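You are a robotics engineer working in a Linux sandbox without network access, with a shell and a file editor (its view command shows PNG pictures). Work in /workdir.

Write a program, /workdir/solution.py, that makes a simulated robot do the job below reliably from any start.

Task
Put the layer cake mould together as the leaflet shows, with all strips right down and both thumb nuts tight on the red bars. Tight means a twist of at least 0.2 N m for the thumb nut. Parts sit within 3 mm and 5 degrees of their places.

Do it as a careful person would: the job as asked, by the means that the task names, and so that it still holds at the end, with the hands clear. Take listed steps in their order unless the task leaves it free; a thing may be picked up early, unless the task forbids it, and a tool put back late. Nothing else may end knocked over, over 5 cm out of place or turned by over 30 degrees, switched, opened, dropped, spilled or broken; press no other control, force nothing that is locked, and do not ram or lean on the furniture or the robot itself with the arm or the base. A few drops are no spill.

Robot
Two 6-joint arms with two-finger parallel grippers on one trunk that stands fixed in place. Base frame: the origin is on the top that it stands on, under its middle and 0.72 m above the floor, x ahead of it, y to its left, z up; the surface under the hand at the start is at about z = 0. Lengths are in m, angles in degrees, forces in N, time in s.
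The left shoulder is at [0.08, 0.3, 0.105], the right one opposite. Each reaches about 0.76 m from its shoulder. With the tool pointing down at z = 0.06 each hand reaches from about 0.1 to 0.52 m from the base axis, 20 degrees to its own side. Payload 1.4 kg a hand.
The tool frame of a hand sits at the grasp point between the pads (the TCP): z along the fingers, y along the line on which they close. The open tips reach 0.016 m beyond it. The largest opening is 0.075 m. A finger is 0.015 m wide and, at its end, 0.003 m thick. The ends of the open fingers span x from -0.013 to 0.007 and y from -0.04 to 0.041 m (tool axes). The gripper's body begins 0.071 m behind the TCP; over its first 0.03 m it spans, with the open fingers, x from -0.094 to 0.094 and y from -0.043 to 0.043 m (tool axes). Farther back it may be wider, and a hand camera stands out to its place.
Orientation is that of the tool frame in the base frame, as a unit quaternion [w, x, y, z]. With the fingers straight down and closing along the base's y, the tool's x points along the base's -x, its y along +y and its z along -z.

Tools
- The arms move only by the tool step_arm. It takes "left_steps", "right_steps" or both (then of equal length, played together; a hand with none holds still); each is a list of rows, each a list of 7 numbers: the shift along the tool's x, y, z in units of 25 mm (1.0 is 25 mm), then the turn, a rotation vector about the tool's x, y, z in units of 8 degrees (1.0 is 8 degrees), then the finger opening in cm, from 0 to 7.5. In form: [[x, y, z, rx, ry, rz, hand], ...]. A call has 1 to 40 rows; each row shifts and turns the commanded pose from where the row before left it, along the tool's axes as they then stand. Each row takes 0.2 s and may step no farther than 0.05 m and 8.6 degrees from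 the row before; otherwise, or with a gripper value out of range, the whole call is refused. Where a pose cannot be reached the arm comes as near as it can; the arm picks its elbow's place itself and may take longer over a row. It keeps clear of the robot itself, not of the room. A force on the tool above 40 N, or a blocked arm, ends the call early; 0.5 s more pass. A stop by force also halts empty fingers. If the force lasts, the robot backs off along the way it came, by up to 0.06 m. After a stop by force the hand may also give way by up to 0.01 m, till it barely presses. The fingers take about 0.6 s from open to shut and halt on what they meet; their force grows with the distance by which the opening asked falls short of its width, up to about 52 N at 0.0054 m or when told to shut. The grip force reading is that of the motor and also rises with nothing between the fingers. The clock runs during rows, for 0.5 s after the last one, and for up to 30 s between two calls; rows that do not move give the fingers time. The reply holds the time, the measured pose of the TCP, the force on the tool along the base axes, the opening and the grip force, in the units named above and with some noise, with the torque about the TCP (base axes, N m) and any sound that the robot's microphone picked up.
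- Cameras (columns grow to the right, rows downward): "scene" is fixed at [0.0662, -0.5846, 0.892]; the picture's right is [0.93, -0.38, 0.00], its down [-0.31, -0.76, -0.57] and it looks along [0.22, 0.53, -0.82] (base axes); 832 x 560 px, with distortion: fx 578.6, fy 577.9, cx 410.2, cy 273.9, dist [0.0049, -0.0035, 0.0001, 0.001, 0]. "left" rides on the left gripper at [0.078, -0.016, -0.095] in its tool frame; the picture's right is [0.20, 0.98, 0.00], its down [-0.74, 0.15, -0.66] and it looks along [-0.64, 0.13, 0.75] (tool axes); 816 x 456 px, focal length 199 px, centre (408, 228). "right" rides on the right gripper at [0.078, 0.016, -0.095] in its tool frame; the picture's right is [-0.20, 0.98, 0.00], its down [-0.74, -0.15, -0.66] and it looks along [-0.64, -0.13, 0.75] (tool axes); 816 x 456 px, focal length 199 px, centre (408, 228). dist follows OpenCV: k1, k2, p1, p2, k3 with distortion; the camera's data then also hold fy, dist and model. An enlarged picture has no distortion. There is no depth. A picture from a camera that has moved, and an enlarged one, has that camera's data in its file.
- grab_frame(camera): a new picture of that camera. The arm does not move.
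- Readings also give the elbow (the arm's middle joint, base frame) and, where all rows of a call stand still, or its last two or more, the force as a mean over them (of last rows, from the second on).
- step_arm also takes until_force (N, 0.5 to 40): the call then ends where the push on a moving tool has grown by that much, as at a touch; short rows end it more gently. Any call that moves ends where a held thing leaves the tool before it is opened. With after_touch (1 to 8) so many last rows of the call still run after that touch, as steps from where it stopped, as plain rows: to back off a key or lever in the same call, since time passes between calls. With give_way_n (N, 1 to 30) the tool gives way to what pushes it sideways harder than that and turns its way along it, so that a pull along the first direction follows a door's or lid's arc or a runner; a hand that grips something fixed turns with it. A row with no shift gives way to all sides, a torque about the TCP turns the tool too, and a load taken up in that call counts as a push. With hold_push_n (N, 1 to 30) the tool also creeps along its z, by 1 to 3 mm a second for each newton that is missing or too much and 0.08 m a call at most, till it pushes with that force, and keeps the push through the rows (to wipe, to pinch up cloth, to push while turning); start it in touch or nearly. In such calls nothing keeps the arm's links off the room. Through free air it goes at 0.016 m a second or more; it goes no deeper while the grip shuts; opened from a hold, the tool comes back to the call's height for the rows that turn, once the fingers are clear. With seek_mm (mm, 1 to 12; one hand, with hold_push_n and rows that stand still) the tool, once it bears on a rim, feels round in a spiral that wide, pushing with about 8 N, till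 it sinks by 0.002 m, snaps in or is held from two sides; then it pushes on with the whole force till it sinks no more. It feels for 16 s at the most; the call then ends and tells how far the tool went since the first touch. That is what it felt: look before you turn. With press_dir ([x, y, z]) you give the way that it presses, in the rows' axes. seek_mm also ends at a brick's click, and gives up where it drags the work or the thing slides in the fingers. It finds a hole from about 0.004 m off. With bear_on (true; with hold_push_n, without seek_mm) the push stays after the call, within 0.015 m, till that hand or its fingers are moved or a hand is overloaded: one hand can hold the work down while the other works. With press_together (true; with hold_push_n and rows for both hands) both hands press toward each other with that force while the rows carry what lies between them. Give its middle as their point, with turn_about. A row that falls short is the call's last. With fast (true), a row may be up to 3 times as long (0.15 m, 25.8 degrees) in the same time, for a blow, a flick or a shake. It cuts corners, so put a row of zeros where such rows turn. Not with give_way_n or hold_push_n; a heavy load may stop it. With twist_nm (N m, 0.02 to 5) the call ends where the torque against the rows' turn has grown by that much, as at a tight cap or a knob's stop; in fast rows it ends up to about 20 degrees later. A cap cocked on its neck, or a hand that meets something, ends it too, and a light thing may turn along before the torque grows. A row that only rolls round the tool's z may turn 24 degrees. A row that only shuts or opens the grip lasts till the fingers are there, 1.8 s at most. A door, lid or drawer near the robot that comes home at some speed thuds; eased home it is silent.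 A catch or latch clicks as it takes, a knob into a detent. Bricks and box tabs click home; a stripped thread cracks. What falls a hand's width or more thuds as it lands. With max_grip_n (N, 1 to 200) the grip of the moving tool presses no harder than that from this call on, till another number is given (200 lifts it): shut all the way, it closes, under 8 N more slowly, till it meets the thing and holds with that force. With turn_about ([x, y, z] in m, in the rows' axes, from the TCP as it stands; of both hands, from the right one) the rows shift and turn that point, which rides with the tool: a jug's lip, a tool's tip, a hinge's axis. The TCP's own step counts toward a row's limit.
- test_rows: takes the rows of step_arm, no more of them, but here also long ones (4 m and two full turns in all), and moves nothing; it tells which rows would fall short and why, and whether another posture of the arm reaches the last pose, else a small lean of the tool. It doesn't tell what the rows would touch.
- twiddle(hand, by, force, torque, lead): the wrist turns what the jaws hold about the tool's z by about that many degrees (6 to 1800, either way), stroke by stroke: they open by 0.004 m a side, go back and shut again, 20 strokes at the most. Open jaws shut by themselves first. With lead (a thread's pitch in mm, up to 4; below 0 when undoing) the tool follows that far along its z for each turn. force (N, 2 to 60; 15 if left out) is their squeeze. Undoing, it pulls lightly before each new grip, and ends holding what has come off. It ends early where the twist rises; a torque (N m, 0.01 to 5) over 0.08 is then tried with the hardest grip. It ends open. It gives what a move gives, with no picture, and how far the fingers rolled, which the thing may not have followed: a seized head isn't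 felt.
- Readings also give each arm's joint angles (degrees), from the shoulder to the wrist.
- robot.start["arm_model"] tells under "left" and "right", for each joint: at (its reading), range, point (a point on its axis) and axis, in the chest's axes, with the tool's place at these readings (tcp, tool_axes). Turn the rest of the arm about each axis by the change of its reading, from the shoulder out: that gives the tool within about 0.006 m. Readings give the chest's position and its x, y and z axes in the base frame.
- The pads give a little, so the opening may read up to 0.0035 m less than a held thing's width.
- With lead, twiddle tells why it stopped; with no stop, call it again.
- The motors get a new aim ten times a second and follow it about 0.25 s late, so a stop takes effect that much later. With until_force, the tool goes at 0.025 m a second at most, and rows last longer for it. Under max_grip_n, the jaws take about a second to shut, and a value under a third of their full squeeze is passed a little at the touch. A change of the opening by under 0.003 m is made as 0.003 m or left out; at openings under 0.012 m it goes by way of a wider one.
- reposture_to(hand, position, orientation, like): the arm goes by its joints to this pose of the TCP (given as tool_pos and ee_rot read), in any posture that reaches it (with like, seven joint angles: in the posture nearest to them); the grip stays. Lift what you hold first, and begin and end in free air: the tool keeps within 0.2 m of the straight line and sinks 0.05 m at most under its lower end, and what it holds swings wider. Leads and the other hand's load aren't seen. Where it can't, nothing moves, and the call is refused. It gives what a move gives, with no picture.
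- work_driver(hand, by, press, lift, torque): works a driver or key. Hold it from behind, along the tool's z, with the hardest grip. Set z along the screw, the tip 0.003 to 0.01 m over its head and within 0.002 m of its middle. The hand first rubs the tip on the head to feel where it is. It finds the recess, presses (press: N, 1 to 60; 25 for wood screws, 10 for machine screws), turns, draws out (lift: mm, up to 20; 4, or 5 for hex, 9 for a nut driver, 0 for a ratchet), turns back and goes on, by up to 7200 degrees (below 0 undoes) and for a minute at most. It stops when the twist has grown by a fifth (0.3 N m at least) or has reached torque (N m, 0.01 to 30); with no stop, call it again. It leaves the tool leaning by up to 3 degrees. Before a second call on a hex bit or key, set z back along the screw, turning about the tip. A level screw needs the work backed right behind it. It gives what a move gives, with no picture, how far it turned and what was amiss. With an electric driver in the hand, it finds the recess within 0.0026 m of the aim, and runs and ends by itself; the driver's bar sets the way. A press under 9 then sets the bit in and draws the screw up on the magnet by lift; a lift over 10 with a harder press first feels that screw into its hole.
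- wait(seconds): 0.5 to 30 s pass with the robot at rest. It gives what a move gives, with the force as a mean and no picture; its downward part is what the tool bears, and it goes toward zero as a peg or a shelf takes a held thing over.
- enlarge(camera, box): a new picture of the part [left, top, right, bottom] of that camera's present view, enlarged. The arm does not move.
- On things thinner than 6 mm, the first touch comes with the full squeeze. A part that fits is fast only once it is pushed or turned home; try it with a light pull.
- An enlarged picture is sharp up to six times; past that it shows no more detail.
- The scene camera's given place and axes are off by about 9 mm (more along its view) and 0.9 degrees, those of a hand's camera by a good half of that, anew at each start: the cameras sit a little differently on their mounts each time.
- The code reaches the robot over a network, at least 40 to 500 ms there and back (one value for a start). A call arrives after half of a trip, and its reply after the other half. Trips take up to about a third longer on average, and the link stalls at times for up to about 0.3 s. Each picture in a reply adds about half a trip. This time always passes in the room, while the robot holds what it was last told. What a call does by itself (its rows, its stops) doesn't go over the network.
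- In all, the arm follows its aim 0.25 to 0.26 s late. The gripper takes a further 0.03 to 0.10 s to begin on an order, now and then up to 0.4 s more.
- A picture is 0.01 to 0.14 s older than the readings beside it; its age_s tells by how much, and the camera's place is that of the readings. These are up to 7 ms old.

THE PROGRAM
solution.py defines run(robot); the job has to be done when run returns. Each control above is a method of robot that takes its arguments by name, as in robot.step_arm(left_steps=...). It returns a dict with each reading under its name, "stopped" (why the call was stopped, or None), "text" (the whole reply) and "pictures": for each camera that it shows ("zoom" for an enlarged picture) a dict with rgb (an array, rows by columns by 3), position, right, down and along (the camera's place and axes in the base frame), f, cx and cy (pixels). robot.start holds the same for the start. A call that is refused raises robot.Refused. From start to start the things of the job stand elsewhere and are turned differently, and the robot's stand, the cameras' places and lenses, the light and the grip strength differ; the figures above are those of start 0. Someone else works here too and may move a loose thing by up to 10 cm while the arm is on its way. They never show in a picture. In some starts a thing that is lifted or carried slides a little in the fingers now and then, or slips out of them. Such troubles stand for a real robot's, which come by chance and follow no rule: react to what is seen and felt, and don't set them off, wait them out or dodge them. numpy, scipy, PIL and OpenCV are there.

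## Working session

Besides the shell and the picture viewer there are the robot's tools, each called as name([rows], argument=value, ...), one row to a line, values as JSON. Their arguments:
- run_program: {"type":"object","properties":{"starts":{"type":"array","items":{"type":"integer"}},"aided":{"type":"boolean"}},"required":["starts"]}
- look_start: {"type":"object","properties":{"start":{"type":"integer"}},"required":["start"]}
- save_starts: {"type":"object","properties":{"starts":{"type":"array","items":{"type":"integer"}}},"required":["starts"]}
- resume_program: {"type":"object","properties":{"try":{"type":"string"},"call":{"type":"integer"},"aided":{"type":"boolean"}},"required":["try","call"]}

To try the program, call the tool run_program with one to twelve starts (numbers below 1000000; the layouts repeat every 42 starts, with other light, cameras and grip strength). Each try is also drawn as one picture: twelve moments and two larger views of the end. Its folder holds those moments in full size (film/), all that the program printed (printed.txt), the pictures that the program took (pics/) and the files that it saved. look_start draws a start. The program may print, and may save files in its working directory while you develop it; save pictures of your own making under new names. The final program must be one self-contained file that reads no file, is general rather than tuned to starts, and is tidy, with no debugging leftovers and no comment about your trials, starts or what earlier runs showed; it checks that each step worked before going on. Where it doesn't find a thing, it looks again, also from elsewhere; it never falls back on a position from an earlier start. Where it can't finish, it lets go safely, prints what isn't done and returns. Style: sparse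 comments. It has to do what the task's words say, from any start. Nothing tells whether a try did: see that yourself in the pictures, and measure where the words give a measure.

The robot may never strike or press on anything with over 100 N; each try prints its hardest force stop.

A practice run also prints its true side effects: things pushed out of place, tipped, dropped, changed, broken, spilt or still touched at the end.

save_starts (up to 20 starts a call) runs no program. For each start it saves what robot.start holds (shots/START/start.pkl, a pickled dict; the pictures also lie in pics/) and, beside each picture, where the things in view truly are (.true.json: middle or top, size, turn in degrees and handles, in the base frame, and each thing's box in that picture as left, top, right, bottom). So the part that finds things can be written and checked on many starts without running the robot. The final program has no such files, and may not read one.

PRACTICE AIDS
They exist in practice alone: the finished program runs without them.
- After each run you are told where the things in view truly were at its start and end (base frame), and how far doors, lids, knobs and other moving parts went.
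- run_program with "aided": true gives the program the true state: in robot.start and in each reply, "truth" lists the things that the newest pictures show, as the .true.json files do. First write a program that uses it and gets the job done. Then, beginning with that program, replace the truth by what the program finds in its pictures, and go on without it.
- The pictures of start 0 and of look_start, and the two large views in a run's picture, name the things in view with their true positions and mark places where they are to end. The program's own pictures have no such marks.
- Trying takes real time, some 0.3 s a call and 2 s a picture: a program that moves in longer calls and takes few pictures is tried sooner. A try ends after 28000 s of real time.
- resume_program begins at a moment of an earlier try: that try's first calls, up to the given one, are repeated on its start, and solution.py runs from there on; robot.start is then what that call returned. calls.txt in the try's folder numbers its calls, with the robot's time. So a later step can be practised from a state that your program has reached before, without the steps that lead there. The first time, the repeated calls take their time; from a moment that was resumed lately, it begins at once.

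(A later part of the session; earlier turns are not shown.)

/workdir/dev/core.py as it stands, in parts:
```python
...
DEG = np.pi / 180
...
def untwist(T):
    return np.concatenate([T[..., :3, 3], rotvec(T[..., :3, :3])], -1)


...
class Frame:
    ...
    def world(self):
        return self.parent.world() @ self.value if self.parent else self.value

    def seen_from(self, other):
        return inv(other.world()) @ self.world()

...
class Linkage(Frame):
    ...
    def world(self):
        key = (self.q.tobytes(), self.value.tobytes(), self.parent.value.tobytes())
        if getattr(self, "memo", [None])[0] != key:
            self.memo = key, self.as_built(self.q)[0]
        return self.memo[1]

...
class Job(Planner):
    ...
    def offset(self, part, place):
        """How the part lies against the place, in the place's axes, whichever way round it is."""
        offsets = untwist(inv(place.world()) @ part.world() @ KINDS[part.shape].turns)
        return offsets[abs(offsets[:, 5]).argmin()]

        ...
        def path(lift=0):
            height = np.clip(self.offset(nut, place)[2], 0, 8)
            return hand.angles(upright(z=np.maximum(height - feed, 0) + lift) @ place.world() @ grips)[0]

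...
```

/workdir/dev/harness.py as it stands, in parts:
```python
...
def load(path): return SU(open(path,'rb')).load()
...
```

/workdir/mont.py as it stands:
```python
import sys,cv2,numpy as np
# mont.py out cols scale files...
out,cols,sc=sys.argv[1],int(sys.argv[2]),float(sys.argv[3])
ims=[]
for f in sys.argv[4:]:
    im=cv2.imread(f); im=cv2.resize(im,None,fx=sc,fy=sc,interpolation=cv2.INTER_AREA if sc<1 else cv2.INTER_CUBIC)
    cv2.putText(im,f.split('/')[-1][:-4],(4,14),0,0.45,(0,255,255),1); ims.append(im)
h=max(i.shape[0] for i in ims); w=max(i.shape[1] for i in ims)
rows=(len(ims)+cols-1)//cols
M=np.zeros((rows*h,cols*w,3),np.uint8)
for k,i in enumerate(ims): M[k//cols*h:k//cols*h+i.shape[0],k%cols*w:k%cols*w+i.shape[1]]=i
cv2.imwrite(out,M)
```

```bash
cd /workdir/runs/036_start36; sed -n '/^\[  6[6-9]/,/^\[  84/p' log.txt | cut -c1-200; ls o007[0-9]*; python /workdir/mont.py /workdir/tmp/m.png 1 1 o0074_track0.jpg o0074_track1.jpg
```

```text
[  66  106.3]   follow left miss [-0.02  0.19  0.11 -0.29  0.01  0.1 ] [ 0.27 -0.2  -1.76  0.01 -0.01  0.12] F [1.5 0.4 2. ] gap 3.9
[  66  106.3] lowered long strip off [-0.27 -0.54 -0.31 -0.03 -0.01 -0.17] F [1.5 0.4 2. ] gap 3.9
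[  67  107.7]   follow left miss [ 0.03  0.43  1.13 -1.54  0.06  0.03] [-0.48 -0.13 -7.68  0.05 -0.03 -0.  ] F [ 6.  -2.1  7. ] gap 3.9
[  67  107.7] lowered long strip off [-0.35 -0.21 -0.62 -0.06 -0.03 -0.01] F [ 6.  -2.1  7. ] gap 3.9
[  68  107.7]   confirm left base plate blur 2.1 sup 0.69 chi 6 moved [ 0.34 -0.21 -0.01 -0.   -0.   -0.02] b0.69/693
[  69  107.7]   confirm right base plate blur 1.1 sup 0.74 chi 1 moved [-0.23  0.04 -0.   -0.    0.    0.03] b0.74/802
[  69  107.7]   TRACK-WIDE long strip moved [ 0.02  0.03 -0.04 -0.05  0.08  0.03] 0.70/106 0.53/218
[  69  107.7] seen long strip off [-0.45  0.31 -0.23 -0.05  0.02  0.  ] F [ 6.  -2.1  7. ] gap 3.9 truth [0.415, 0.135, 0.031] 141.0 0 [0.009, 0.053]
[  71  113.8]   grip left 20 gap 19.9 0.1
[  72  115.6]   follow left miss [ 0.05 -0.05  0.34 -0.19  0.01  0.07] [-0.77  0.53 -1.07 -0.02 -0.1   0.03] F [-0.5 -0.3 -3.3] gap 19.9
[  73  115.6]   confirm left base plate blur 2.2 sup 0.68 chi 2 moved [-0.04  0.09  0.01 -0.    0.   -0.05] b0.75/684 l0.56/199
[  74  115.6]   confirm right base plate blur 1.0 sup 0.67 chi 4 moved [-0.04 -0.17 -0.   -0.    0.    0.02] b0.76/816 l0.51/235
[  74  115.6]   TRACK-WIDE long strip moved [-0.22  5.85  0.02  7.38  0.01  0.02] 0.67/167 0.55/221
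[  74  115.6] released long strip off [-0.78  6.06 -0.08  7.44  0.01 -0.02] F [-0.5 -0.3 -3.3] gap 19.9 truth [0.415, 0.135, 0.031] 141.0 0 [0.009, 0.053]
[  74  115.6] plan long strip 0.59 left lean 5 [14.37 -0.   43.91] to base plate [ 0.  22.5  9. ]
[  75  122.2]   swing right [-30. -25. 113.  75.  90.   0.] miss [-0.01  0.14  0.16  0.   -0.59  0.2 ] sag [0. 0. 0. 0. 0. 0.]
[  76  123.1]   follow right miss [ 0.11  0.11 -0.39  0.1   0.09  0.  ] [ 1.24 -0.08  1.18 -0.06  0.18  0.11] F [-0.1  0.5  1.8] gap 75.0
[  77  124.4]   follow left miss [ 0.   -0.1  -0.01  0.07  0.02 -0.05] [-0.21 -0.02  0.7   0.03  0.03 -0.05] F [-3.2  0.7 -3.4] gap 19.9
[  78  125.3]   swing left [27.51 33.07 61.48 78.   92.99 -9.42] miss [-0.01  0.14 -0.2  -0.12 -0.01  0.08] sag [0. 0. 0. 0. 0. 0.]
[  79  126.3]   follow left miss [-0.07 -0.1   0.16 -0.04  0.08  0.08] [-0.57 -0.53  0.03  0.08 -0.04  0.14] F [-1.9  1.2 -0.8] gap 19.9
[  80  126.3]   confirm left base plate blur 2.8 sup 0.69 chi 6 moved [ 0.22 -0.21  0.    0.   -0.   -0.17] b0.74/667 l0.62/162
[  81  128.7]   follow left miss [-0.1   1.09 -0.64  0.32  0.09 -0.15] [ 0.18 -0.59 -4.78 -0.05 -0.78 -0.14] F [ 1.4 -0.1  1.4] gap 19.9
[  82  128.7]   confirm left base plate blur 3.9 sup 0.52 chi 1 moved [-0.    0.05  0.    0.   -0.   -0.  ] b0.74/560 l0.34/180
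[  82  128.7] PRINT Once more: the long strip is not where it was
[  82  128.7] SNAPSHOT recover
[  84  131.3] SNAPSHOT install
o0073_baseplate.jpg
o0074_baseplate.jpg
o0074_track0.jpg
o0074_track1.jpg
```

View /workdir/tmp/m.png

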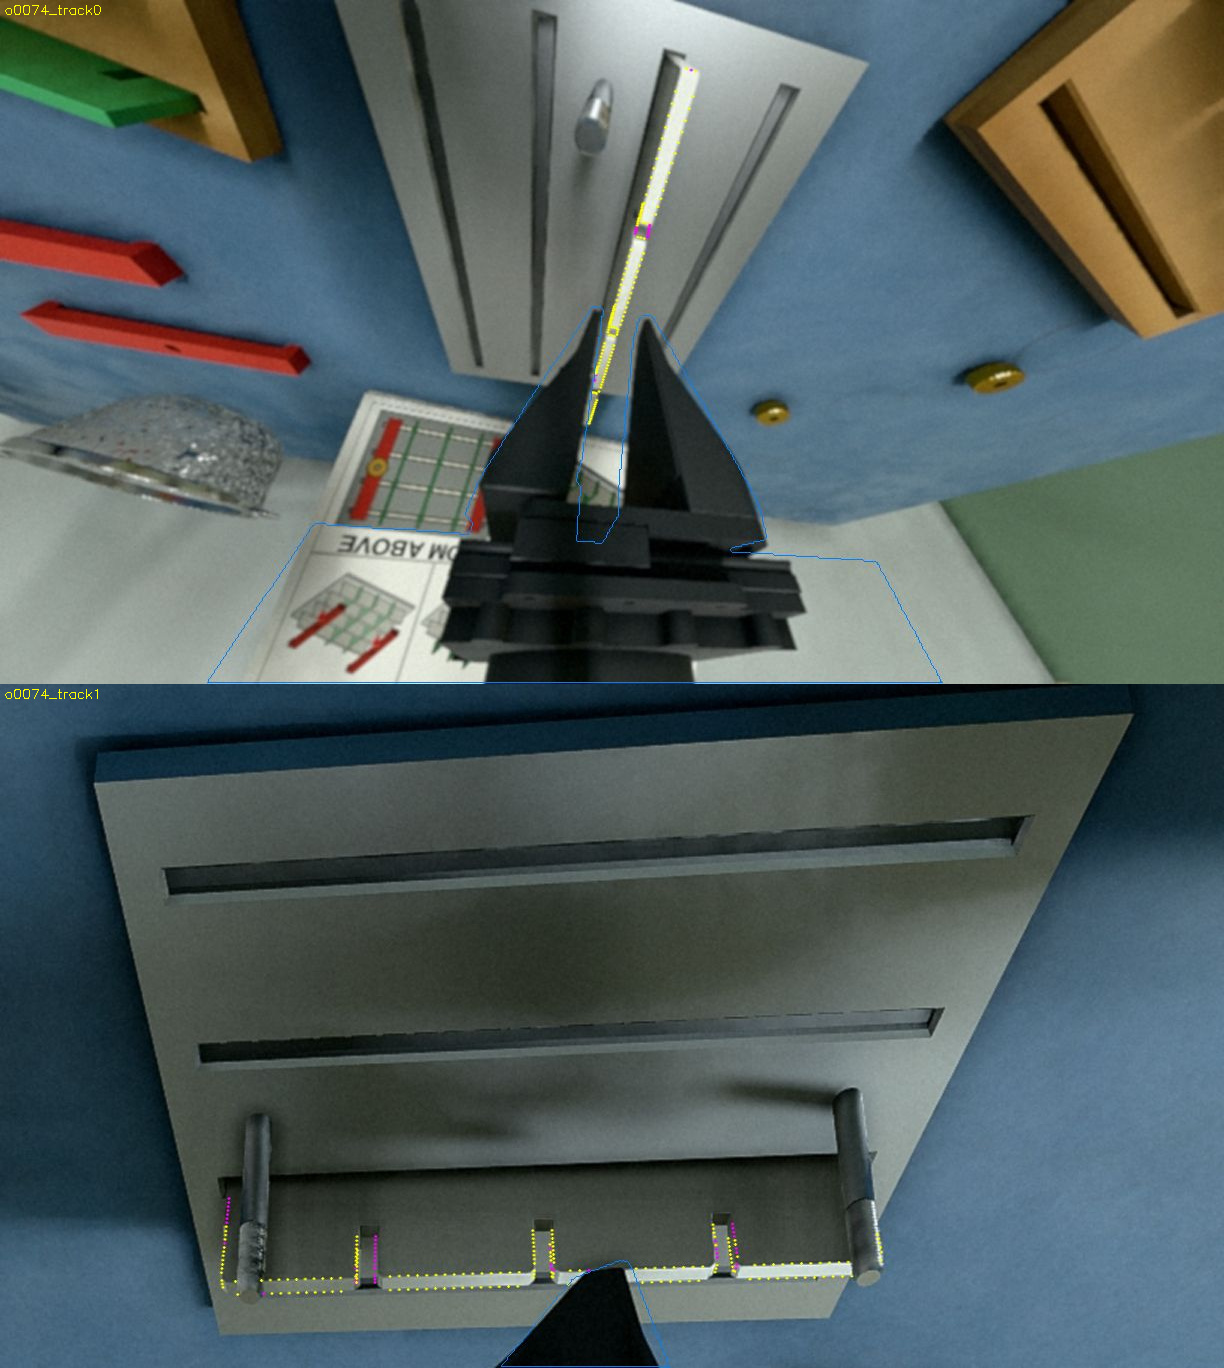

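```bash
cd /workdir/runs; grep -l "left the tool" 0*/log.txt; for f in $(grep -l "left the tool" 03[3-6]*/log.txt); do echo == $f; grep -B5 "left the tool" $f | grep -v confirm | cut -c1-190; done; python /workdir/mont.py /workdir/tmp/m.png 2 0.6 $(ls 036_start25/o00{89,97}*longstrip*.jpg 036_start25/o026*jpg 2>/dev/null | head -4)
```

```text
023_start8/log.txt
035_start18/log.txt
035_start24/log.txt
036_start19/log.txt
036_start25/log.txt
== 035_start18/log.txt
[ 113  195.6]   settle left [ 0.62 -0.23  0.58  0.25  0.36  0.09]
[ 114  198.3]   follow left miss [-0.08 -0.32 -0.12 -0.02  0.05 -0.06] [ 0.38 -1.01  1.55  0.35  0.29  0.01] F [ 1.2 -0.7  1.7] gap 20.2
[ 115  199.8]   grip left 0 gap 4.2 51.3
[ 116  201.6]   follow left miss [ 0.    0.16  0.18 -0.03 -0.12 -0.13] [-0.42  0.77 -1.3  -0.3  -0.14 -0.13] F [ 0.2  0.3 -2.2] gap 4.2
[ 117  203.3] TEXT step_arm stopped in row 4 (left hand): the held thing left the tool; the commanded pose is now the measured one []
== 035_start24/log.txt
[ 112  162.0]   settle left [ 0.23  0.04  0.26  0.24  0.26 -0.34]
[ 113  164.3]   follow left miss [ 0.01 -0.49 -0.23  0.13 -0.01 -0.05] [ 1.13 -0.7   2.34  0.36  0.45 -0.1 ] F [ 1.2 -0.5  2.2] gap 19.9
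[ 114  165.6]   grip left 0 gap 4.2 56.9
[ 115  167.2]   follow left miss [ 0.13 -0.28 -0.02  0.2   0.02  0.16] [-0.04  0.73  1.01  0.07  0.06  0.02] F [-0.2  1.  -3.2] gap 3.9
[ 116  169.3] TEXT step_arm stopped in row 4 (left hand): the held thing left the tool; the commanded pose is now the measured one []
--
[ 472  745.8]   settle right [-0.04  0.86 -1.26  0.01 -0.21  0.18]
[ 473  747.7]   follow right miss [-0.07  0.11 -0.31  0.26  0.02 -0.01] [-0.46  0.41  0.55  0.06 -0.03 -0.06] F [0.3 0.5 1.5] gap 44.0
[ 474  749.0]   grip right 0 gap 26.9 57.3
[ 475  750.6]   follow right miss [-0.01 -0.44  0.26 -0.11  0.01  0.09] [-0.16 -0.33  1.9  -0.29  0.06 -0.1 ] F [ 2.9  3.  -1.6] gap 26.9
[ 476  752.4] TEXT step_arm stopped in row 6 (right hand): the held thing left the tool; the commanded pose is now the measured one []
== 036_start19/log.txt
[ 438  758.5] stroke thumb nut off [ 0.63  0.56 -0.96  3.45 -1.16 -0.66] F [2.7 2.6 1.9] gap 44.1 truth [0.333, -0.177, 0.071] -38.0 0 [0.063, 0.079]
[ 438  758.5] bar clamp bar off [ 0.67  0.05 -0.12 -0.32 -0.05 -0.16] F [2.7 2.6 1.9] gap 44.1 truth [0.332, -0.177, 0.055] -26.0 0 [0.047, 0.063]
[ 438  758.5]   settle right [ 0.89  0.76  6.   -0.76 -0.82 -1.17]
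[ 439  760.5]   grip right 0 gap 28.7 50.9
[ 440  768.5] TEXT step_arm stopped in row 26 (right hand): the held thing left the tool; the commanded pose is now the measured one []
== 036_start25/log.txt
[  83  141.3]   settle left [-0.22 -0.12  0.6  -0.28 -0.01  0.21]
[  84  143.8]   follow left miss [ 0.12 -0.19  0.13 -0.08 -0.   -0.07] [-0.49 -0.11  0.12 -0.14  0.06 -0.17] F [-0.2 -0.8  2.1] gap 20.1
[  85  145.4]   grip left 0 gap 4.0 54.0
[  86  147.3]   follow left miss [-0.03  0.63 -0.44  0.25  0.13 -0.19] [ 0.75  0.38 -0.28  0.46 -0.06 -0.2 ] F [ 0.8 -0.4 -2.6] gap 4.0
[  87  150.1] TEXT step_arm stopped in row 5 (left hand): the held thing left the tool; the commanded pose is now the measured one []
[  87  150.1] PRINT Once more: stopped in row 5 (left hand): the held thing left the tool; the commanded pose is now the measured one
```

View /workdir/tmp/m.png

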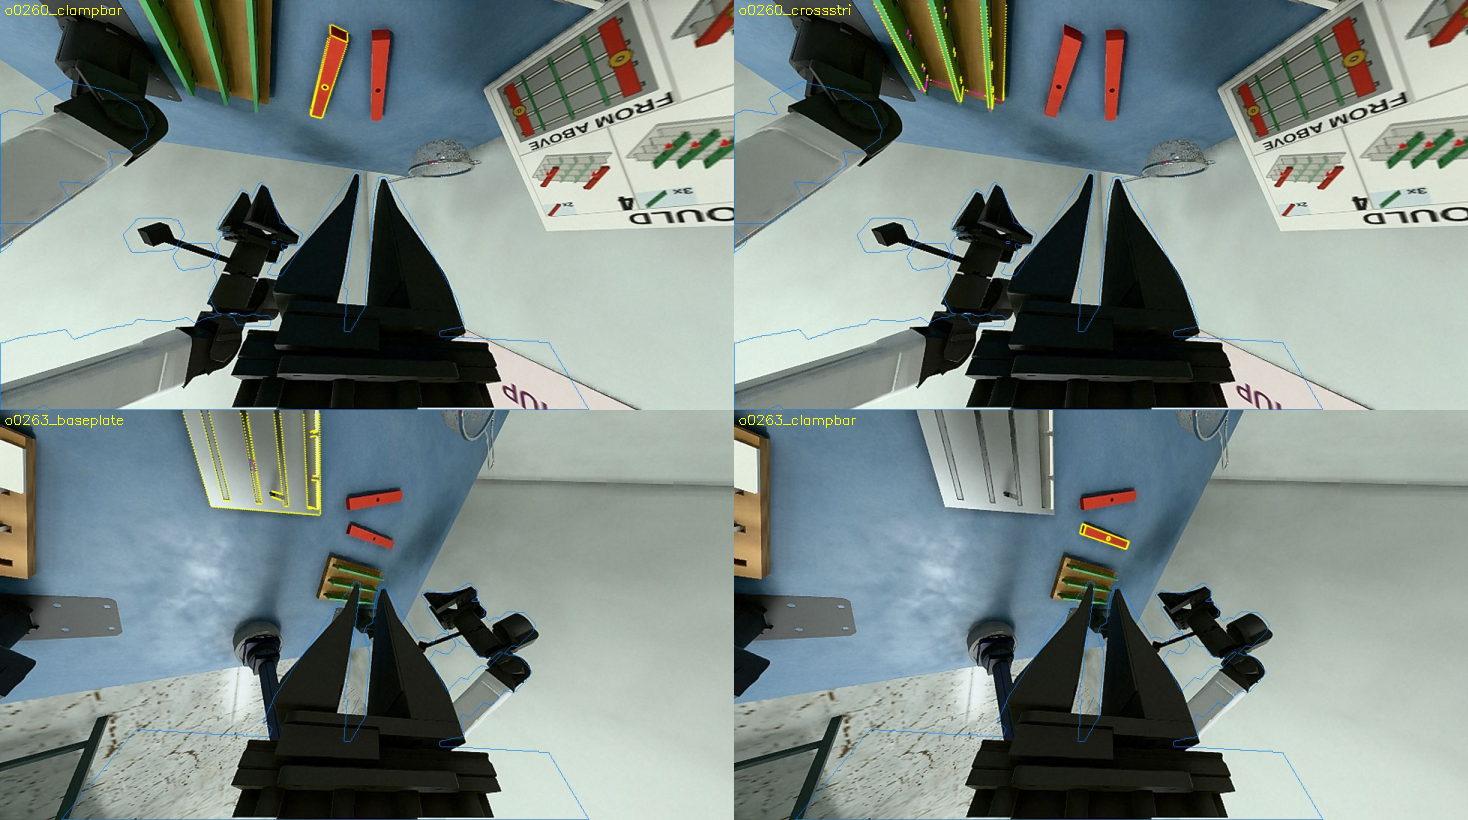

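```bash
cd /workdir/runs/036_start25; ls film | head -20; ls pics | sed -n '20,30p'; sed -n '/^\[  87/,/^\[ 100/p' log.txt | cut -c1-170 | head -30; python - <<'E'
import cv2,glob
f=sorted(glob.glob('film/*'))
print(f[-3:])
im=cv2.imread('film.png');print(im.shape)
E
```

```text
00_0s.png
01_24s.png
02_47s.png
03_79s.png
04_111s.png
05_141s.png
06_165s.png
07_206s.png
08_252s.png
09_314s.png
10_389s.png
11_457s.png
027_left.png
029_right.json
029_right.png
030_zoom.json
030_zoom.png
036_right.json
036_right.png
040_right.json
040_right.png
044_right.json
044_right.png
[  87  150.1] TEXT step_arm stopped in row 5 (left hand): the held thing left the tool; the commanded pose is now the measured one []
[  87  150.1] PRINT Once more: stopped in row 5 (left hand): the held thing left the tool; the commanded pose is now the measured one
[  87  150.1] SNAPSHOT recover
[  89  152.5]   grip left 15.0 gap 14.9 0.1
[  90  153.6] SNAPSHOT install
[  91  155.0]   swing left [-30. -25. 113.  75.  90.   0.] miss [-0.16  0.38 -0.22 -0.09  0.06  0.11] sag [0. 0. 0. 0. 0. 0.]
[  92  156.1]   follow left miss [ 0.21 -0.32 -0.08  0.04  0.09  0.  ] [-0.02  0.35  1.18  0.04  0.35 -0.21] F [-2.9 -0.4 -4.5] gap 14.9
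[  93  156.1]   confirm scene base plate blur 0.3 sup 0.78 chi 25 moved [ 0.37 -1.54 -0.02 -0.02  0.01 -0.3 ] b0.83/909 l0.70/269
[  93  156.1]   confirm scene long strip holder blur 0.4 sup 0.87 chi 6 moved [-0.15 -0.08 -0.01 -0.    0.   -0.2 ] l0.84/260 l0.87/229 l0.88/229
[  93  156.1]   confirm scene clamp bar blur 0.4 sup 0.42 chi 2 moved [ 0.31 -0.09 -0.08  0.   -0.02  0.02] c0.42/136
[  93  156.1]   confirm scene thumb nut blur 0.2 sup 0.85 chi 0 moved [0.07 0.19 0.02 0.   0.   0.01] t0.85/109
[  93  156.1]   confirm scene thumb nut blur 0.2 sup 0.85 chi 0 moved [-0.08 -0.    0.01 -0.    0.    0.  ] t0.85/111
[  94  159.8]   swing left [-30. -25.  82.  78.  90. -75.] miss [-0.07  0.75 -0.42  0.52 -0.12 -0.1 ] sag [0. 0. 0. 0. 0. 0.]
[  95  161.1]   follow left miss [ 0.18 -0.63  0.59 -0.28  0.32  0.3 ] [-0.52  1.49  1.1   0.36 -0.11  0.16] F [ 2.6 -0.9  2.7] gap 14.9
[  96  161.1]   confirm left base plate blur 1.4 sup 0.82 chi 3 moved [ 0.12  0.08  0.01  0.01 -0.01 -0.02] b0.81/836 l0.83/274
[  96  161.1]   confirm left long strip holder blur 0.9 sup 0.77 chi 12 moved [ 0.04 -0.25  0.   -0.03 -0.03 -0.02] l0.66/127 l0.76/249 l0.81/201
[  96  161.1]   confirm left clamp bar blur 0.3 sup 0.74 chi 8 moved [-0.29 -0.17  0.08 -0.01 -0.   -0.1 ] c0.74/228
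[  96  161.1]   confirm left clamp bar blur 0.6 sup 0.86 chi 2 moved [ 0.27 -0.15  0.    0.    0.01  0.07] c0.86/238
[  96  161.1]   confirm left thumb nut blur 0.3 sup 0.80 chi 1 moved [ 0.26 -0.06 -0.09  0.    0.    0.01] t0.80/109
[  96  161.1]   confirm left thumb nut blur 0.2 sup 0.84 chi 1 moved [-0.12  0.29 -0.05 -0.    0.    0.02] t0.84/110
[  97  165.2]   swing left [ 15. -25.  82.  78.  90.  45.] miss [ 0.02  0.47 -0.32  0.1  -0.61 -0.1 ] sag [0. 0. 0. 0. 0. 0.]
[  98  166.3]   follow left miss [-0.    0.03 -0.36  0.12  0.11  0.1 ] [ 0.83  0.48  1.25 -0.08  0.23  0.1 ] F [-0.9  1.3 -3.1] gap 14.9
[  99  166.3]   confirm left long strip holder blur 1.6 sup 0.81 chi 8 moved [-0.01 -0.05 -0.    0.01 -0.   -0.02] l0.81/141 l0.78/222 l0.82/202
[  99  166.3]   confirm left thumb nut blur 0.4 sup 0.86 chi 1 moved [ 0.01  0.05 -0.01  0.   -0.   -0.  ] t0.86/108
[  99  166.3]   confirm left thumb nut blur 0.2 sup 0.88 chi 1 moved [-0.05 -0.01 -0.02 -0.    0.    0.  ] t0.88/110
[ 100  169.3]   swing left [-30. -25. 113.  75.  90.   0.] miss [-0.01 -0.49 -0.16  0.32  0.11  0.5 ] sag [0. 0. 0. 0. 0. 0.]
['film/09_314s.png', 'film/10_389s.png', 'film/11_457s.png']
(1000, 1280, 3)
```

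```bash
cd /workdir/runs/036_start25; ls pics | grep -E "^(09|10)" | grep png; python /workdir/mont.py /workdir/tmp/m.png 2 0.9 pics/093_scene.png pics/096_left.png pics/099_left.png pics/103_left.png 2>&1 | tail -1
```

```text
092_left.png
093_zoom.png
100_left.png
103_left.png
```

```bash
cd /workdir/runs/036_start25; python /workdir/mont.py /workdir/tmp/m.png 2 0.9 film/06_165s.png pics/092_left.png pics/100_left.png pics/103_left.png 2>&1 | tail -1
```

```text
(no output)
```

View /workdir/tmp/m.png

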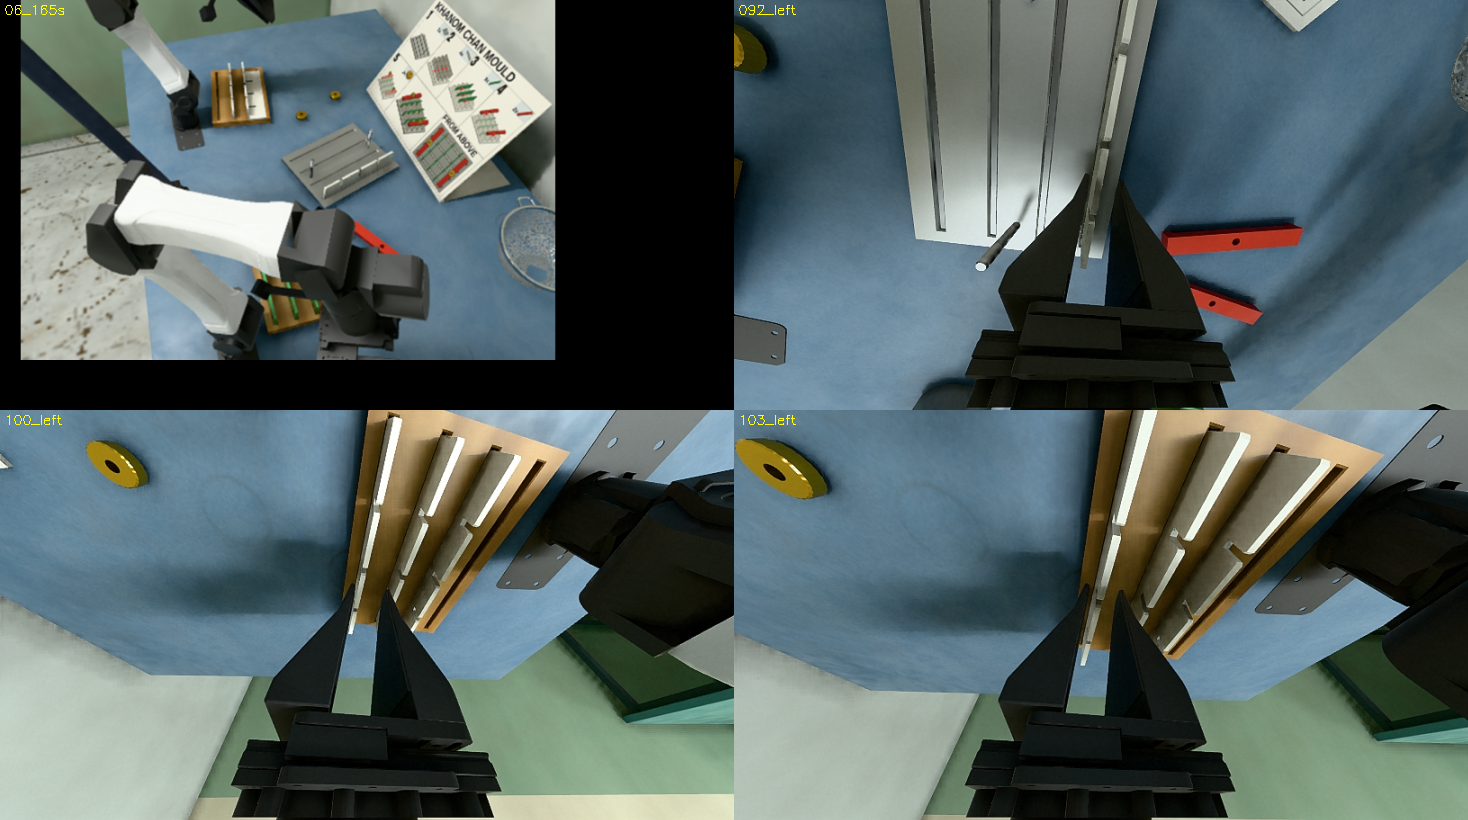

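```bash
cd /workdir/tmp; cat > s5.py <<'E'
import sys; sys.path.insert(0,'/workdir/dev')
import harness as H
from core import *
np.set_printoptions(precision=1,suppress=True,linewidth=220)
for f in ('035_start18/state0117','035_start24/state0116','035_start24/state0476','036_start25/state0087'):
    B=H.load('/workdir/runs/'+f+'.pkl');h=B.active;print(f,h.tool.world()[:3,3],h.arm.q/DEG)
E
python s5.py; cd /workdir/runs; for x in "14 52[7-9]|53[0-9]|54[0-3]" "33 12[7-9]|13[0-4]|14[1-4]|15[5-7]" "35 12[3-9]"; do set -- $x; echo == $1; grep -E "^\[ *($2) " 036_start$1/log.txt | grep -v confirm | cut -c1-190; done
```

```text
035_start18/state0117 [219.9 150.8 140.5] [ 50.5  -4.5 105.   77.8  90.2 -45.4]
035_start24/state0116 [224.9 196.2 138.4] [ 38.8 -13.1 112.1  76.   87.9 -40. ]
035_start24/state0476 [ 447.6 -148.6  124.9] [ 27.   28.8  68.5  78.2  90.5 -78.6]
036_start25/state0087 [270.5 332.1 154.9] [-15.2 -13.6 108.2  78.1  94.7  65.3]
== 14
[ 528  900.7]   TRACK-WIDE thumb nut moved [ 0.94 -0.14  0.19 -0.91 -4.51  0.06] 0.70/73 0.63/47
[ 528  900.7] seen thumb nut off [ 0.8   0.41  6.89 -0.95 -4.95  0.05] F [ 4.8 -4.5  7.8] gap 27.1 truth [0.312, -0.057, 0.078] 32.0 0 [0.07, 0.086]
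[ 529  906.2]   follow left miss [-0.05 -0.34 -0.73  1.   -0.19  0.88] [-0.56 -1.31  5.7  -0.04 -0.21  0.92] F [-7.8  6.9 -7. ] gap 27.3
[ 529  906.2] PRINT Once more: the thumb nut has slid in the fingers
[ 529  906.2] SNAPSHOT recover
[ 531  908.4] SNAPSHOT install
[ 531  908.4] plan thumb nut 0.41 left lean 8 [ 1.27  0.93 21.  ] to base plate [-88.   0.  63.]
[ 532  910.1]   swing right [-30. -25. 113.  75.  90.   0.] miss [-0.11  0.31  0.08  0.18 -0.89 -0.1 ] sag [0. 0. 0. 0. 0. 0.]
[ 533  911.2]   follow right miss [ 0.1  -0.19 -0.22 -0.03 -0.1  -0.  ] [ 1.1  -0.65  1.36  0.14  0.43  0.1 ] F [0.7 1.  1.1] gap 44.0
[ 534  912.6] PRINT Once more: the left arm was held up
[ 534  912.6] SNAPSHOT recover
[ 536  915.0] SNAPSHOT install
[ 536  915.0] plan thumb nut 0.41 left lean 8 [ 1.27  0.93 21.  ] to base plate [-88.   0.  63.]
[ 537  916.5] PRINT Once more: the left arm was held up
[ 537  916.5] SNAPSHOT recover
[ 539  919.0] SNAPSHOT install
[ 539  919.0] plan thumb nut 0.41 left lean 8 [ 1.27  0.93 21.  ] to base plate [-88.   0.  63.]
[ 540  920.4]   follow left miss [-0.14  0.14 -0.84  0.36 -0.04 -0.16] [ 0.2   1.78  2.89 -0.34 -0.11 -0.07] F [-1.4  1.3 -3.6] gap 27.1
[ 540  920.4] REFUSED reposture_to it found no way there; nothing moved
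[ 541  927.4]   follow left miss [-0.01  0.23 -0.29 -0.07  0.49 -0.34] [-1.55 -1.55  0.02  0.1  -0.49 -0.32] F [ 3.  -5.4  1.9] gap 27.1
[ 541  927.4]   swing left [ 64.05  29.25  66.39  74.2   95.2  -94.94] miss [-0.01  0.23 -0.29 -0.07  0.49 -0.34] sag [-0.04 -0.13 -0.55  0.11 -0.14 -0.  ]
[ 542  928.5]   follow left miss [-0.   -0.01  0.45 -0.12  0.49 -0.35] [-1.26  1.14 -1.57 -0.35 -0.47 -0.36] F [-2.7  7.5 -4.5] gap 27.1
[ 543  930.6]   swing right [ 15.  15.  52.  78.  90. -75.] miss [ 0.06 -0.05  0.03  0.01  1.01  0.  ] sag [0. 0. 0. 0. 0. 0.]
== 33
[ 127  213.8]   follow right miss [-0.06 -0.29  0.21 -0.11 -0.12 -0.1 ] [-0.35 -0.34  0.58 -0.06  0.2   0.04] F [-2.7  0.5 -3.4] gap 19.9
[ 130  213.8]   track long strip moved [-0.17  0.1   0.17 -0.06  0.12  0.06] 0.83/152 0.60/315
[ 131  219.6] PRINT Once more: the left arm was held up
[ 131  219.6] SNAPSHOT recover
[ 133  222.1] SNAPSHOT install
[ 133  222.1] plan long strip 0.82 left lean 5 [16.26 -0.17 43.43] to base plate [ 0.  22.5  9. ]
[ 134  223.5]   swing right [-30. -25. 113.  75.  90.   0.] miss [-0.28  0.14  0.1  -0.25 -0.02  0.01] sag [0. 0. 0. 0. 0. 0.]
[ 143  231.7]   track long strip moved [-0.12 -0.02 -0.37 -0.1   0.35 -0.03] 0.82/154 0.62/314
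[ 144  237.6] PRINT Once more: the left arm was held up
[ 144  237.6] SNAPSHOT recover
[ 156  249.9]   track long strip moved [-0.07  0.01 -0.06 -0.02  0.15  0.01] 0.83/154 0.62/313
[ 157  255.8] PRINT Once more: the left arm was held up
[ 157  255.8] SNAPSHOT recover
== 35
[ 123  188.6]   follow right miss [ 0.08  0.05  0.22 -0.02  0.42 -0.01] [-1.11 -0.44 -0.87  0.13 -0.43  0.06] F [ 0.7  0.9 -3.2] gap 75.0
[ 126  188.6]   track long strip moved [-0.88  0.08  0.61  0.15  0.02  0.16] 0.70/133 0.68/312
[ 127  193.9] PRINT Once more: the left arm was held up
[ 127  193.9] SNAPSHOT recover
[ 129  196.3] SNAPSHOT install
[ 129  196.3] plan long strip 0.54 left lean 4 [14.15 -0.02 41.82] to base plate [ 0.  22.5  9. ]
```

```bash
cd /workdir/runs; grep -E "stroke|TEXT|  grip" 036_start19/log.txt | sed -n '/plan stroke/,$p' | grep -v "grip right 44\|grip left 44" | cut -c1-175 | head -36; grep -E "^\[ *(45[4-9]|46[0-3]) " 036_start27/log.txt | cut -c1-190
```

```text
[ 379  583.6] plan stroke right 24 lean 0
[ 387  599.7] stroke thumb nut off [ 0.26  0.27  7.07  2.85  0.22 -0.54] F [4.9 3.4 1.3] gap 44.1 truth [0.333, -0.177, 0.078] 11.0 0 [0.07, 0.086]
[ 388  602.3]   grip right 0 gap 28.4 51.3
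[ 392  615.9] stroke thumb nut off [ 0.26  0.33  6.14  2.87  0.15 -0.55] F [2.1 1.3 1.4] gap 44.1 truth [0.333, -0.177, 0.078] 151.0 0 [0.07, 0.086]
[ 393  617.7]   grip right 0 gap 27.0 51.0
[ 397  630.3] stroke thumb nut off [ 0.28  0.4   5.27  2.93  0.07 -0.56] F [5.3 3.8 2.1] gap 44.1 truth [0.333, -0.177, 0.077] -73.0 0 [0.069, 0.085]
[ 398  632.3]   grip right 0 gap 27.0 51.4
[ 402  649.1] stroke thumb nut off [ 0.3   0.45  4.23  3.03 -0.06 -0.58] F [3.1 2.2 1.1] gap 44.1 truth [0.333, -0.177, 0.076] 62.0 0 [0.068, 0.084]
[ 403  651.1]   grip right 0 gap 27.0 51.8
[ 407  664.3] stroke thumb nut off [ 0.33  0.5   3.48  3.11 -0.2  -0.6 ] F [3.  2.6 1.1] gap 44.1 truth [0.333, -0.177, 0.075] -163.0 0 [0.067, 0.083]
[ 408  666.5]   grip right 0 gap 27.0 50.9
[ 412  680.5] stroke thumb nut off [ 0.36  0.51  2.78  3.15 -0.43 -0.62] F [-0.2 -0.1  0.3] gap 44.1 truth [0.333, -0.177, 0.075] -27.0 0 [0.067, 0.083]
[ 413  682.5]   grip right 0 gap 27.0 50.7
[ 417  695.5] stroke thumb nut off [ 0.43  0.53  1.8   3.21 -0.5  -0.62] F [3.6 3.3 1.5] gap 44.1 truth [0.333, -0.177, 0.074] 107.0 0 [0.066, 0.082]
[ 418  697.5]   grip right 0 gap 27.0 51.5
[ 422  710.3] stroke thumb nut off [ 0.48  0.55  1.19  3.25 -0.71 -0.64] F [ 1.7  0.3 -0.3] gap 43.8 truth [0.333, -0.177, 0.073] -118.0 0 [0.065, 0.081]
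[ 423  712.4]   grip right 0 gap 27.0 51.0
[ 427  726.0] stroke thumb nut off [ 0.52  0.54  0.45  3.31 -0.9  -0.65] F [2.9 2.6 2.3] gap 44.1 truth [0.333, -0.177, 0.072] 17.0 0 [0.064, 0.08]
[ 428  728.1]   grip right 0 gap 27.0 51.3
[ 432  741.3] stroke thumb nut off [ 0.57  0.54 -0.4   3.4  -1.02 -0.65] F [3.  2.7 1.5] gap 44.1 truth [0.333, -0.177, 0.071] 153.0 0 [0.063, 0.079]
[ 433  743.8]   grip right 0 gap 27.0 50.8
[ 434  751.9] TEXT step_arm stopped in row 28 (right hand): the torque grew by the amount asked; the commanded pose is now the measured one []
[ 438  758.5] stroke thumb nut off [ 0.63  0.56 -0.96  3.45 -1.16 -0.66] F [2.7 2.6 1.9] gap 44.1 truth [0.333, -0.177, 0.071] -38.0 0 [0.063, 0.079]
[ 439  760.5]   grip right 0 gap 28.7 50.9
[ 440  768.5] TEXT step_arm stopped in row 26 (right hand): the held thing left the tool; the commanded pose is now the measured one []
[ 444  773.4] stroke thumb nut off [ 0.6   0.63 -0.9   3.4  -1.28 -0.67] F [4.3 2.2 1.9] gap 44.1 truth [0.332, -0.178, 0.071] -69.0 0 [0.063, 0.079]
[ 446  777.9]   grip right 0 gap 27.0 51.2
[ 447  779.0] TEXT step_arm stopped in row 3 (right hand): the torque grew by the amount asked; the commanded pose is now the measured one []
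[ 451  782.6] stroke thumb nut off [ 0.57  0.65 -0.99  3.4  -1.45 -0.68] F [2.3 0.9 1.9] gap 44.1 truth [0.332, -0.178, 0.071] -72.0 0 [0.063, 0.079]
[ 453  787.0]   grip right 0 gap 27.5 50.8
[ 454  788.5] TEXT step_arm stopped in row 4 (right hand): the torque grew by the amount asked; the commanded pose is now the measured one []
[ 467  808.0]   grip left 0 gap 28.7 50.8
[ 491  845.2] plan stroke left 16 lean 25
[ 500  858.8] stroke thumb nut off [ 0.16 -0.02  7.42 -0.02  0.89 -0.26] F [-4.4  7.1 -3.6] gap 43.8 truth [0.408, -0.02, 0.078] 23.0 0 [0.07, 0.086]
[ 502  863.3]   grip left 0 gap 28.4 51.1
[ 506  872.7] stroke thumb nut off [ 0.15 -0.02  6.89  0.08  0.99 -0.26] F [-2.3  3.5 -0.4] gap 44.4 truth [0.408, -0.02, 0.078] -127.0 0 [0.07, 0.086]
[ 454  668.4]   follow left miss [-0.21 -0.17 -0.56  0.23  0.03 -0.1 ] [ 0.68 -1.88  3.79  0.45  0.29 -0.04] F [-0.2  0.7 -2.1] gap 29.2
[ 455  670.9]   swing right [ 75.  -5.  97.  55.  90. -15.] miss [ 0.01  0.11 -0.31  0.08 -0.1   0.1 ] sag [0. 0. 0. 0. 0. 0.]
[ 456  671.9]   follow right miss [-0.08  0.07 -0.3   0.12  0.19  0.1 ] [ 0.7   1.2   0.75 -0.25  0.03 -0.17] F [-0.5 -2.3 -1. ] gap 38.2
[ 457  671.9]   confirm right base plate blur 1.1 sup 0.72 chi 11 moved [ 0.07 -0.1   0.01 -0.   -0.   -0.01] b0.69/295 c0.66/233 c0.80/229 l0.69/153 l0.66/152 l0.64/153 l0.72/153 c0.56/194 
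[ 458  671.9] LATE [-2.92  1.47 -3.57 -0.59 -0.6   0.22]
[ 458  671.9]   confirm left base plate blur 2.6 sup 0.75 chi 62 moved [-1.18 -0.27 -0.03  0.01  0.02 -0.06] b0.79/181 c0.78/122 c0.78/209 l0.39/105 l0.54/46 l0.51/124 l0.44/135 c0.82/127 c0
[ 459  671.9]   confirm right base plate blur 1.1 sup 0.72 chi 10 moved [ 0.69  0.14 -0.    0.    0.    0.05] b0.71/296 c0.71/233 c0.83/229 l0.65/153 l0.61/152 l0.61/153 l0.64/153 c0.59/194 
[ 459  671.9]   TRACK-WIDE thumb nut moved [-0.58  0.48  1.31  0.22  2.21 -0.01] 0.80/68 0.58/25
[ 460  678.1]   follow left miss [ 0.03 -0.13  0.39 -0.64  0.04 -0.17] [ 0.46 -0.85 -0.94  0.29  0.2  -0.3 ] F [ 4.8 -1.4  1.5] gap 29.2
[ 461  680.5]   settle left [-0.47  0.3  -0.61 -0.04  0.14  0.07]
[ 462  680.5]   confirm left base plate blur 3.0 sup 0.75 chi 51 moved [ 1.   -0.31  0.01 -0.01 -0.01 -0.03] b0.69/163 c0.80/129 c0.78/156 l0.42/106 l0.52/52 l0.48/117 l0.45/118 c0.78/130 c0
[ 463  680.5]   confirm right base plate blur 1.0 sup 0.70 chi 21 moved [-0.98 -0.46 -0.    0.    0.    0.02] b0.72/296 c0.73/213 c0.82/221 l0.64/153 l0.60/152 l0.59/153 l0.65/153 c0.55/194 
[ 463  680.5]   track thumb nut moved [-0.19  0.05 -0.31  0.74 -0.41  0.06] 0.80/69 0.55/25
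```

```bash
cd /workdir/runs; for d in 036_start{14,19,27,28,30,31,32,33,35}; do echo -n "$d z-miss: "; grep -A1 "bar clamp bar" $d/log.txt | grep settle | sed 's/.*\[//; s/\]//' | awk '{printf "%.0f ",$3}'; echo; echo -n "   bar yaw: "; grep "bar clamp bar" $d/log.txt | sed 's/.*off \[//; s/\].*//' | awk '{printf "%.1f ",$6}'; echo; done; cat > /workdir/tmp/s6.py <<'E'
import sys; sys.path.insert(0,'/workdir/dev')
import harness as H
from core import *
np.set_printoptions(precision=1,suppress=True,linewidth=220)
for f in ('036_start33/state0131','036_start33/state0144','036_start33/state0157','036_start35/state0127','036_start14/state0534'):
    B=H.load('/workdir/runs/'+f+'.pkl');h=B.active;print(f,h.tool.world()[:3,3],h.arm.q/DEG,'cmd-q',(h.command-h.arm.q)/DEG,'sag',h.sag/DEG,h.force,B.offset(*B.snap) if B.snap else '',untwist(h.held.seen_from(B.plate))/H.U)
E
python /workdir/tmp/s6.py; grep -E "^\[ *(12[0-6]|15[89]|16[0-9]|17[0-5]) " 036_start33/log.txt | grep -E "left|lowered|plan" | grep -v confirm | cut -c1-170
```

```text
036_start14 z-miss: -0 2 1 -1 -0 2 1 3 -3 -3 5 2 4 -5 -2 -4 -3 0 2 1 1 1 1 0 0 -0 0 0 1 
   bar yaw: 0.0 0.1 -0.1 0.0 0.0 -0.0 0.0 0.0 0.0 0.0 0.1 0.1 0.2 0.2 0.1 0.3 0.3 0.5 0.1 0.1 0.2 0.2 0.1 0.2 0.2 0.2 0.1 0.1 0.2 
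036_start19 z-miss: 5 3 3 1 1 0 1 1 -0 0 6 -1 1 1 0 1 -5 -5 -4 3 -7 1 -6 -5 -4 -4 -3 -2 1 
   bar yaw: 0.0 -0.0 -0.0 -0.0 -0.0 -0.0 -0.0 -0.0 -0.1 -0.0 -0.2 -0.5 -0.5 -0.1 0.0 0.0 -0.0 -0.1 -0.1 -0.1 -0.1 -0.1 -0.1 -0.3 -0.3 -0.5 -0.6 -0.6 -0.7 
036_start27 z-miss: -1 -3 -2 -2 -2 -0 -1 0 -1 -0 -1 0 -0 2 1 1 4 3 3 2 2 -0 0 3 -1 1 0 
   bar yaw: -0.1 -0.0 -0.0 0.0 0.0 -0.0 0.0 0.0 -0.0 -0.0 -0.0 0.0 0.0 0.0 0.0 0.0 -0.1 -0.1 -0.1 -0.1 -0.1 -0.2 -0.1 -0.1 -0.1 -0.1 -0.1 
036_start28 z-miss: 5 3 2 1 0 1 0 2 1 2 5 1 4 2 1 1 -0 1 0 0 0 -0 
   bar yaw: 0.0 0.0 -0.0 -0.0 -0.0 0.0 -0.0 -0.0 -0.0 -0.0 -0.0 -0.0 0.0 0.0 0.1 0.1 0.1 0.0 0.0 -0.0 -0.0 0.0 
036_start30 z-miss: 3 3 2 2 1 -2 1 -0 1 -0 0 0 1 -1 -0 -1 0 1 0 -1 -0 0 -0 1 0 -1 0 -2 1 0 0 -1 0 -0 1 3 2 2 1 0 0 -2 -2 -0 0 
   bar yaw: -0.1 -0.1 -0.1 -0.1 -0.1 -0.1 -0.0 -0.1 -0.1 -0.1 -0.1 -0.1 -0.1 -0.1 -0.1 -0.1 -0.1 -0.1 -0.1 -0.1 -0.1 -0.1 -0.1 -0.1 -0.1 -0.1 -0.1 -0.1 -0.1 -0.1 -0.1 -0.1 -0.1 -0.0 -0.2 -0.3 -0.2 -0.2 -0.2 -0.2 -0.3 -0.3 -0.3 -0.4 -0.4 
036_start31 z-miss: 1 2 1 1 1 1 -3 1 -1 -1 -1 0 -0 2 5 -1 1 1 2 1 -0 -0 0 -1 4 
   bar yaw: -0.1 -0.1 -0.1 -0.0 -0.1 -0.1 -0.1 -0.1 -0.1 -0.0 -0.0 -0.1 -0.1 -0.0 -0.2 -0.2 -0.2 -0.2 -0.2 -0.2 -0.2 -0.1 -0.2 -0.2 -0.1 
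036_start32 z-miss: -0 2 0 1 0 2 -5 -1 1 0 0 -4 -2 -2 -2 0 5 2 2 1 -0 -1 1 -0 0 -1 5 
   bar yaw: 0.1 0.1 0.1 0.2 0.1 0.1 0.1 0.2 0.1 0.2 0.2 0.1 0.2 0.2 0.2 0.4 -0.1 -0.2 -0.2 -0.2 -0.1 -0.2 -0.2 -0.2 -0.2 -0.1 -0.1 
036_start33 z-miss: 3 0 2 1 0 1 0 -4 3 1 4 3 0 1 -1 -1 0 -1 0 -2 0 -0 
   bar yaw: -0.2 -0.2 -0.2 -0.2 -0.2 -0.2 -0.2 -0.2 -0.2 -0.2 -0.3 -0.7 -0.7 -0.6 -0.6 -0.6 -0.6 -0.6 -0.7 -0.6 -0.7 -0.7 
036_start35 z-miss: 2 2 1 1 1 0 0 0 0 -0 0 -0 -0 2 2 1 1 -1 -0 -1 -2 -1 -1 -2 1 
   bar yaw: -0.0 0.0 0.0 -0.0 -0.0 -0.0 0.1 0.0 -0.0 0.1 -0.0 0.1 0.0 -0.1 -0.2 -0.2 -0.2 -0.2 -0.2 -0.2 -0.2 -0.2 -0.1 -0.1 -0.2 
036_start33/state0131 [ 288.8 -107.1   90.8] [ 66.9  39.   61.5  72.4  95.  -88.3] cmd-q [-0.2  3.2  1.6  3.4 -2.  -3.5] sag [-0.  -0.1  0.  -0.   0.   0. ] [ 0.7 -8.8 10.9]  [   6.1    0.7   48.     2.5  -11.9 -175.8]
036_start33/state0144 [ 288.3 -107.7   90.2] [ 66.9  40.2  59.3  74.4  94.9 -88.8] cmd-q [-0.4  1.9  3.4  1.6 -2.2 -3.5] sag [ 0.   0.1 -0.2  0.2  0.  -0. ] [-0.6 -8.2 11.9]  [   5.5    1.3   47.3    2.8  -10.  -176.1]
036_start33/state0157 [ 288.2 -106.3   91.1] [ 66.6  38.7  61.5  72.9  94.1 -89.4] cmd-q [-0.1  2.4  1.8  2.9 -1.6 -3.3] sag [ 0.  -0.  -0.1  0.1 -0.  -0.1] [ 0.8 -6.7  9.2]  [   5.3    1.9   48.1    1.9  -11.2 -176.1]
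036_start35/state0127 [330.4 -62.5  94.8] [48.3 38.2 59.6 72.6 91.4 54.4] cmd-q [0.  2.7 2.4 2.3 2.3 3.5] sag [ 0.  -0.1  0.1 -0.1  0.  -0. ] [ 4.2 -2.8  9.5]  [ 5.8 -0.2 52.7 -7.4 -2.7 -3.7]
036_start14/state0534 [314.8 -52.6  94.5] [48.4 36.1 63.2 78.6 85.  99.2] cmd-q [-0.6 -4.3 -0.6  0.3 -1.6  0.2] sag [ 0.  -0.2 -0.3  0.  -0.3  0.1] [ 8.8 -9.3 -6.2]  [-86.3   0.   73.4  -1.1  -2.9 -30. ]
[ 120  202.8]   follow left miss [-0.06 -0.06  0.02 -0.19 -0.03 -0.02] [ 0.45 -0.58  0.07  0.1   0.2   0.05] F [ 0.4 -0.4  2.2] gap 19.9
[ 121  204.1]   grip left 0 gap 4.3 56.9
[ 122  206.1]   follow left miss [ 0.17 -0.23  0.11 -0.03  0.21  0.28] [-0.04  0.53  0.8   0.27 -0.    0.11] F [ 0.5 -1.  -2.8] gap 4.3
[ 123  208.2]   follow left miss [-0.28  0.51 -0.08 -0.3   0.18  0.11] [ 0.27 -2.3  -2.29  0.07 -0.24  0.37] F [ 0.1  0.5 -2.9] gap 4.3
[ 124  209.7]   swing left [ 66.8   37.35  50.    78.    94.14 -77.83] miss [-0.31  0.32 -0.41  0.72  0.24 -0.03] sag [0. 0. 0. 0. 0. 0.]
[ 125  210.8]   follow left miss [-0.09 -0.29  0.05 -0.03  0.14  0.07] [-1.3  -0.42  2.07  0.29 -0.1   0.18] F [-3.2  6.  -4.3] gap 4.3
[ 159  258.4] plan long strip 1.61 left lean 5 [16.08 -0.21 43.51] to base plate [ 0.  22.5  9. ]
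[ 162  262.9]   follow left miss [-0.06  0.02  0.01  0.11  0.21  0.57] [-1.14  0.87 -0.08 -0.12 -0.24  0.61] F [ 0.3 -0.5 -1.6] gap 4.3
[ 163  263.8]   swing left [ 66.66  37.15  50.    78.    93.85 -77.89] miss [ 0.11 -0.35  0.12  0.02  0.23  0.21] sag [0. 0. 0. 0. 0. 0.]
[ 164  265.0]   follow left miss [-0.06 -0.18 -0.2   0.01  0.16 -0.09] [-0.95 -1.23  2.34  0.39 -0.09  0.  ] F [  4.5 -11.6   4.7] gap 4.3
[ 170  274.1]   follow left miss [-0.07  0.19 -0.2  -0.01  0.13 -0.15] [-0.95 -0.72 -0.45  0.01 -0.13 -0.07] F [-0.7  2.4 -0.7] gap 4.3
[ 172  279.2]   settle left [-0.97  0.56 -1.22 -0.11  0.01 -0.01]
```

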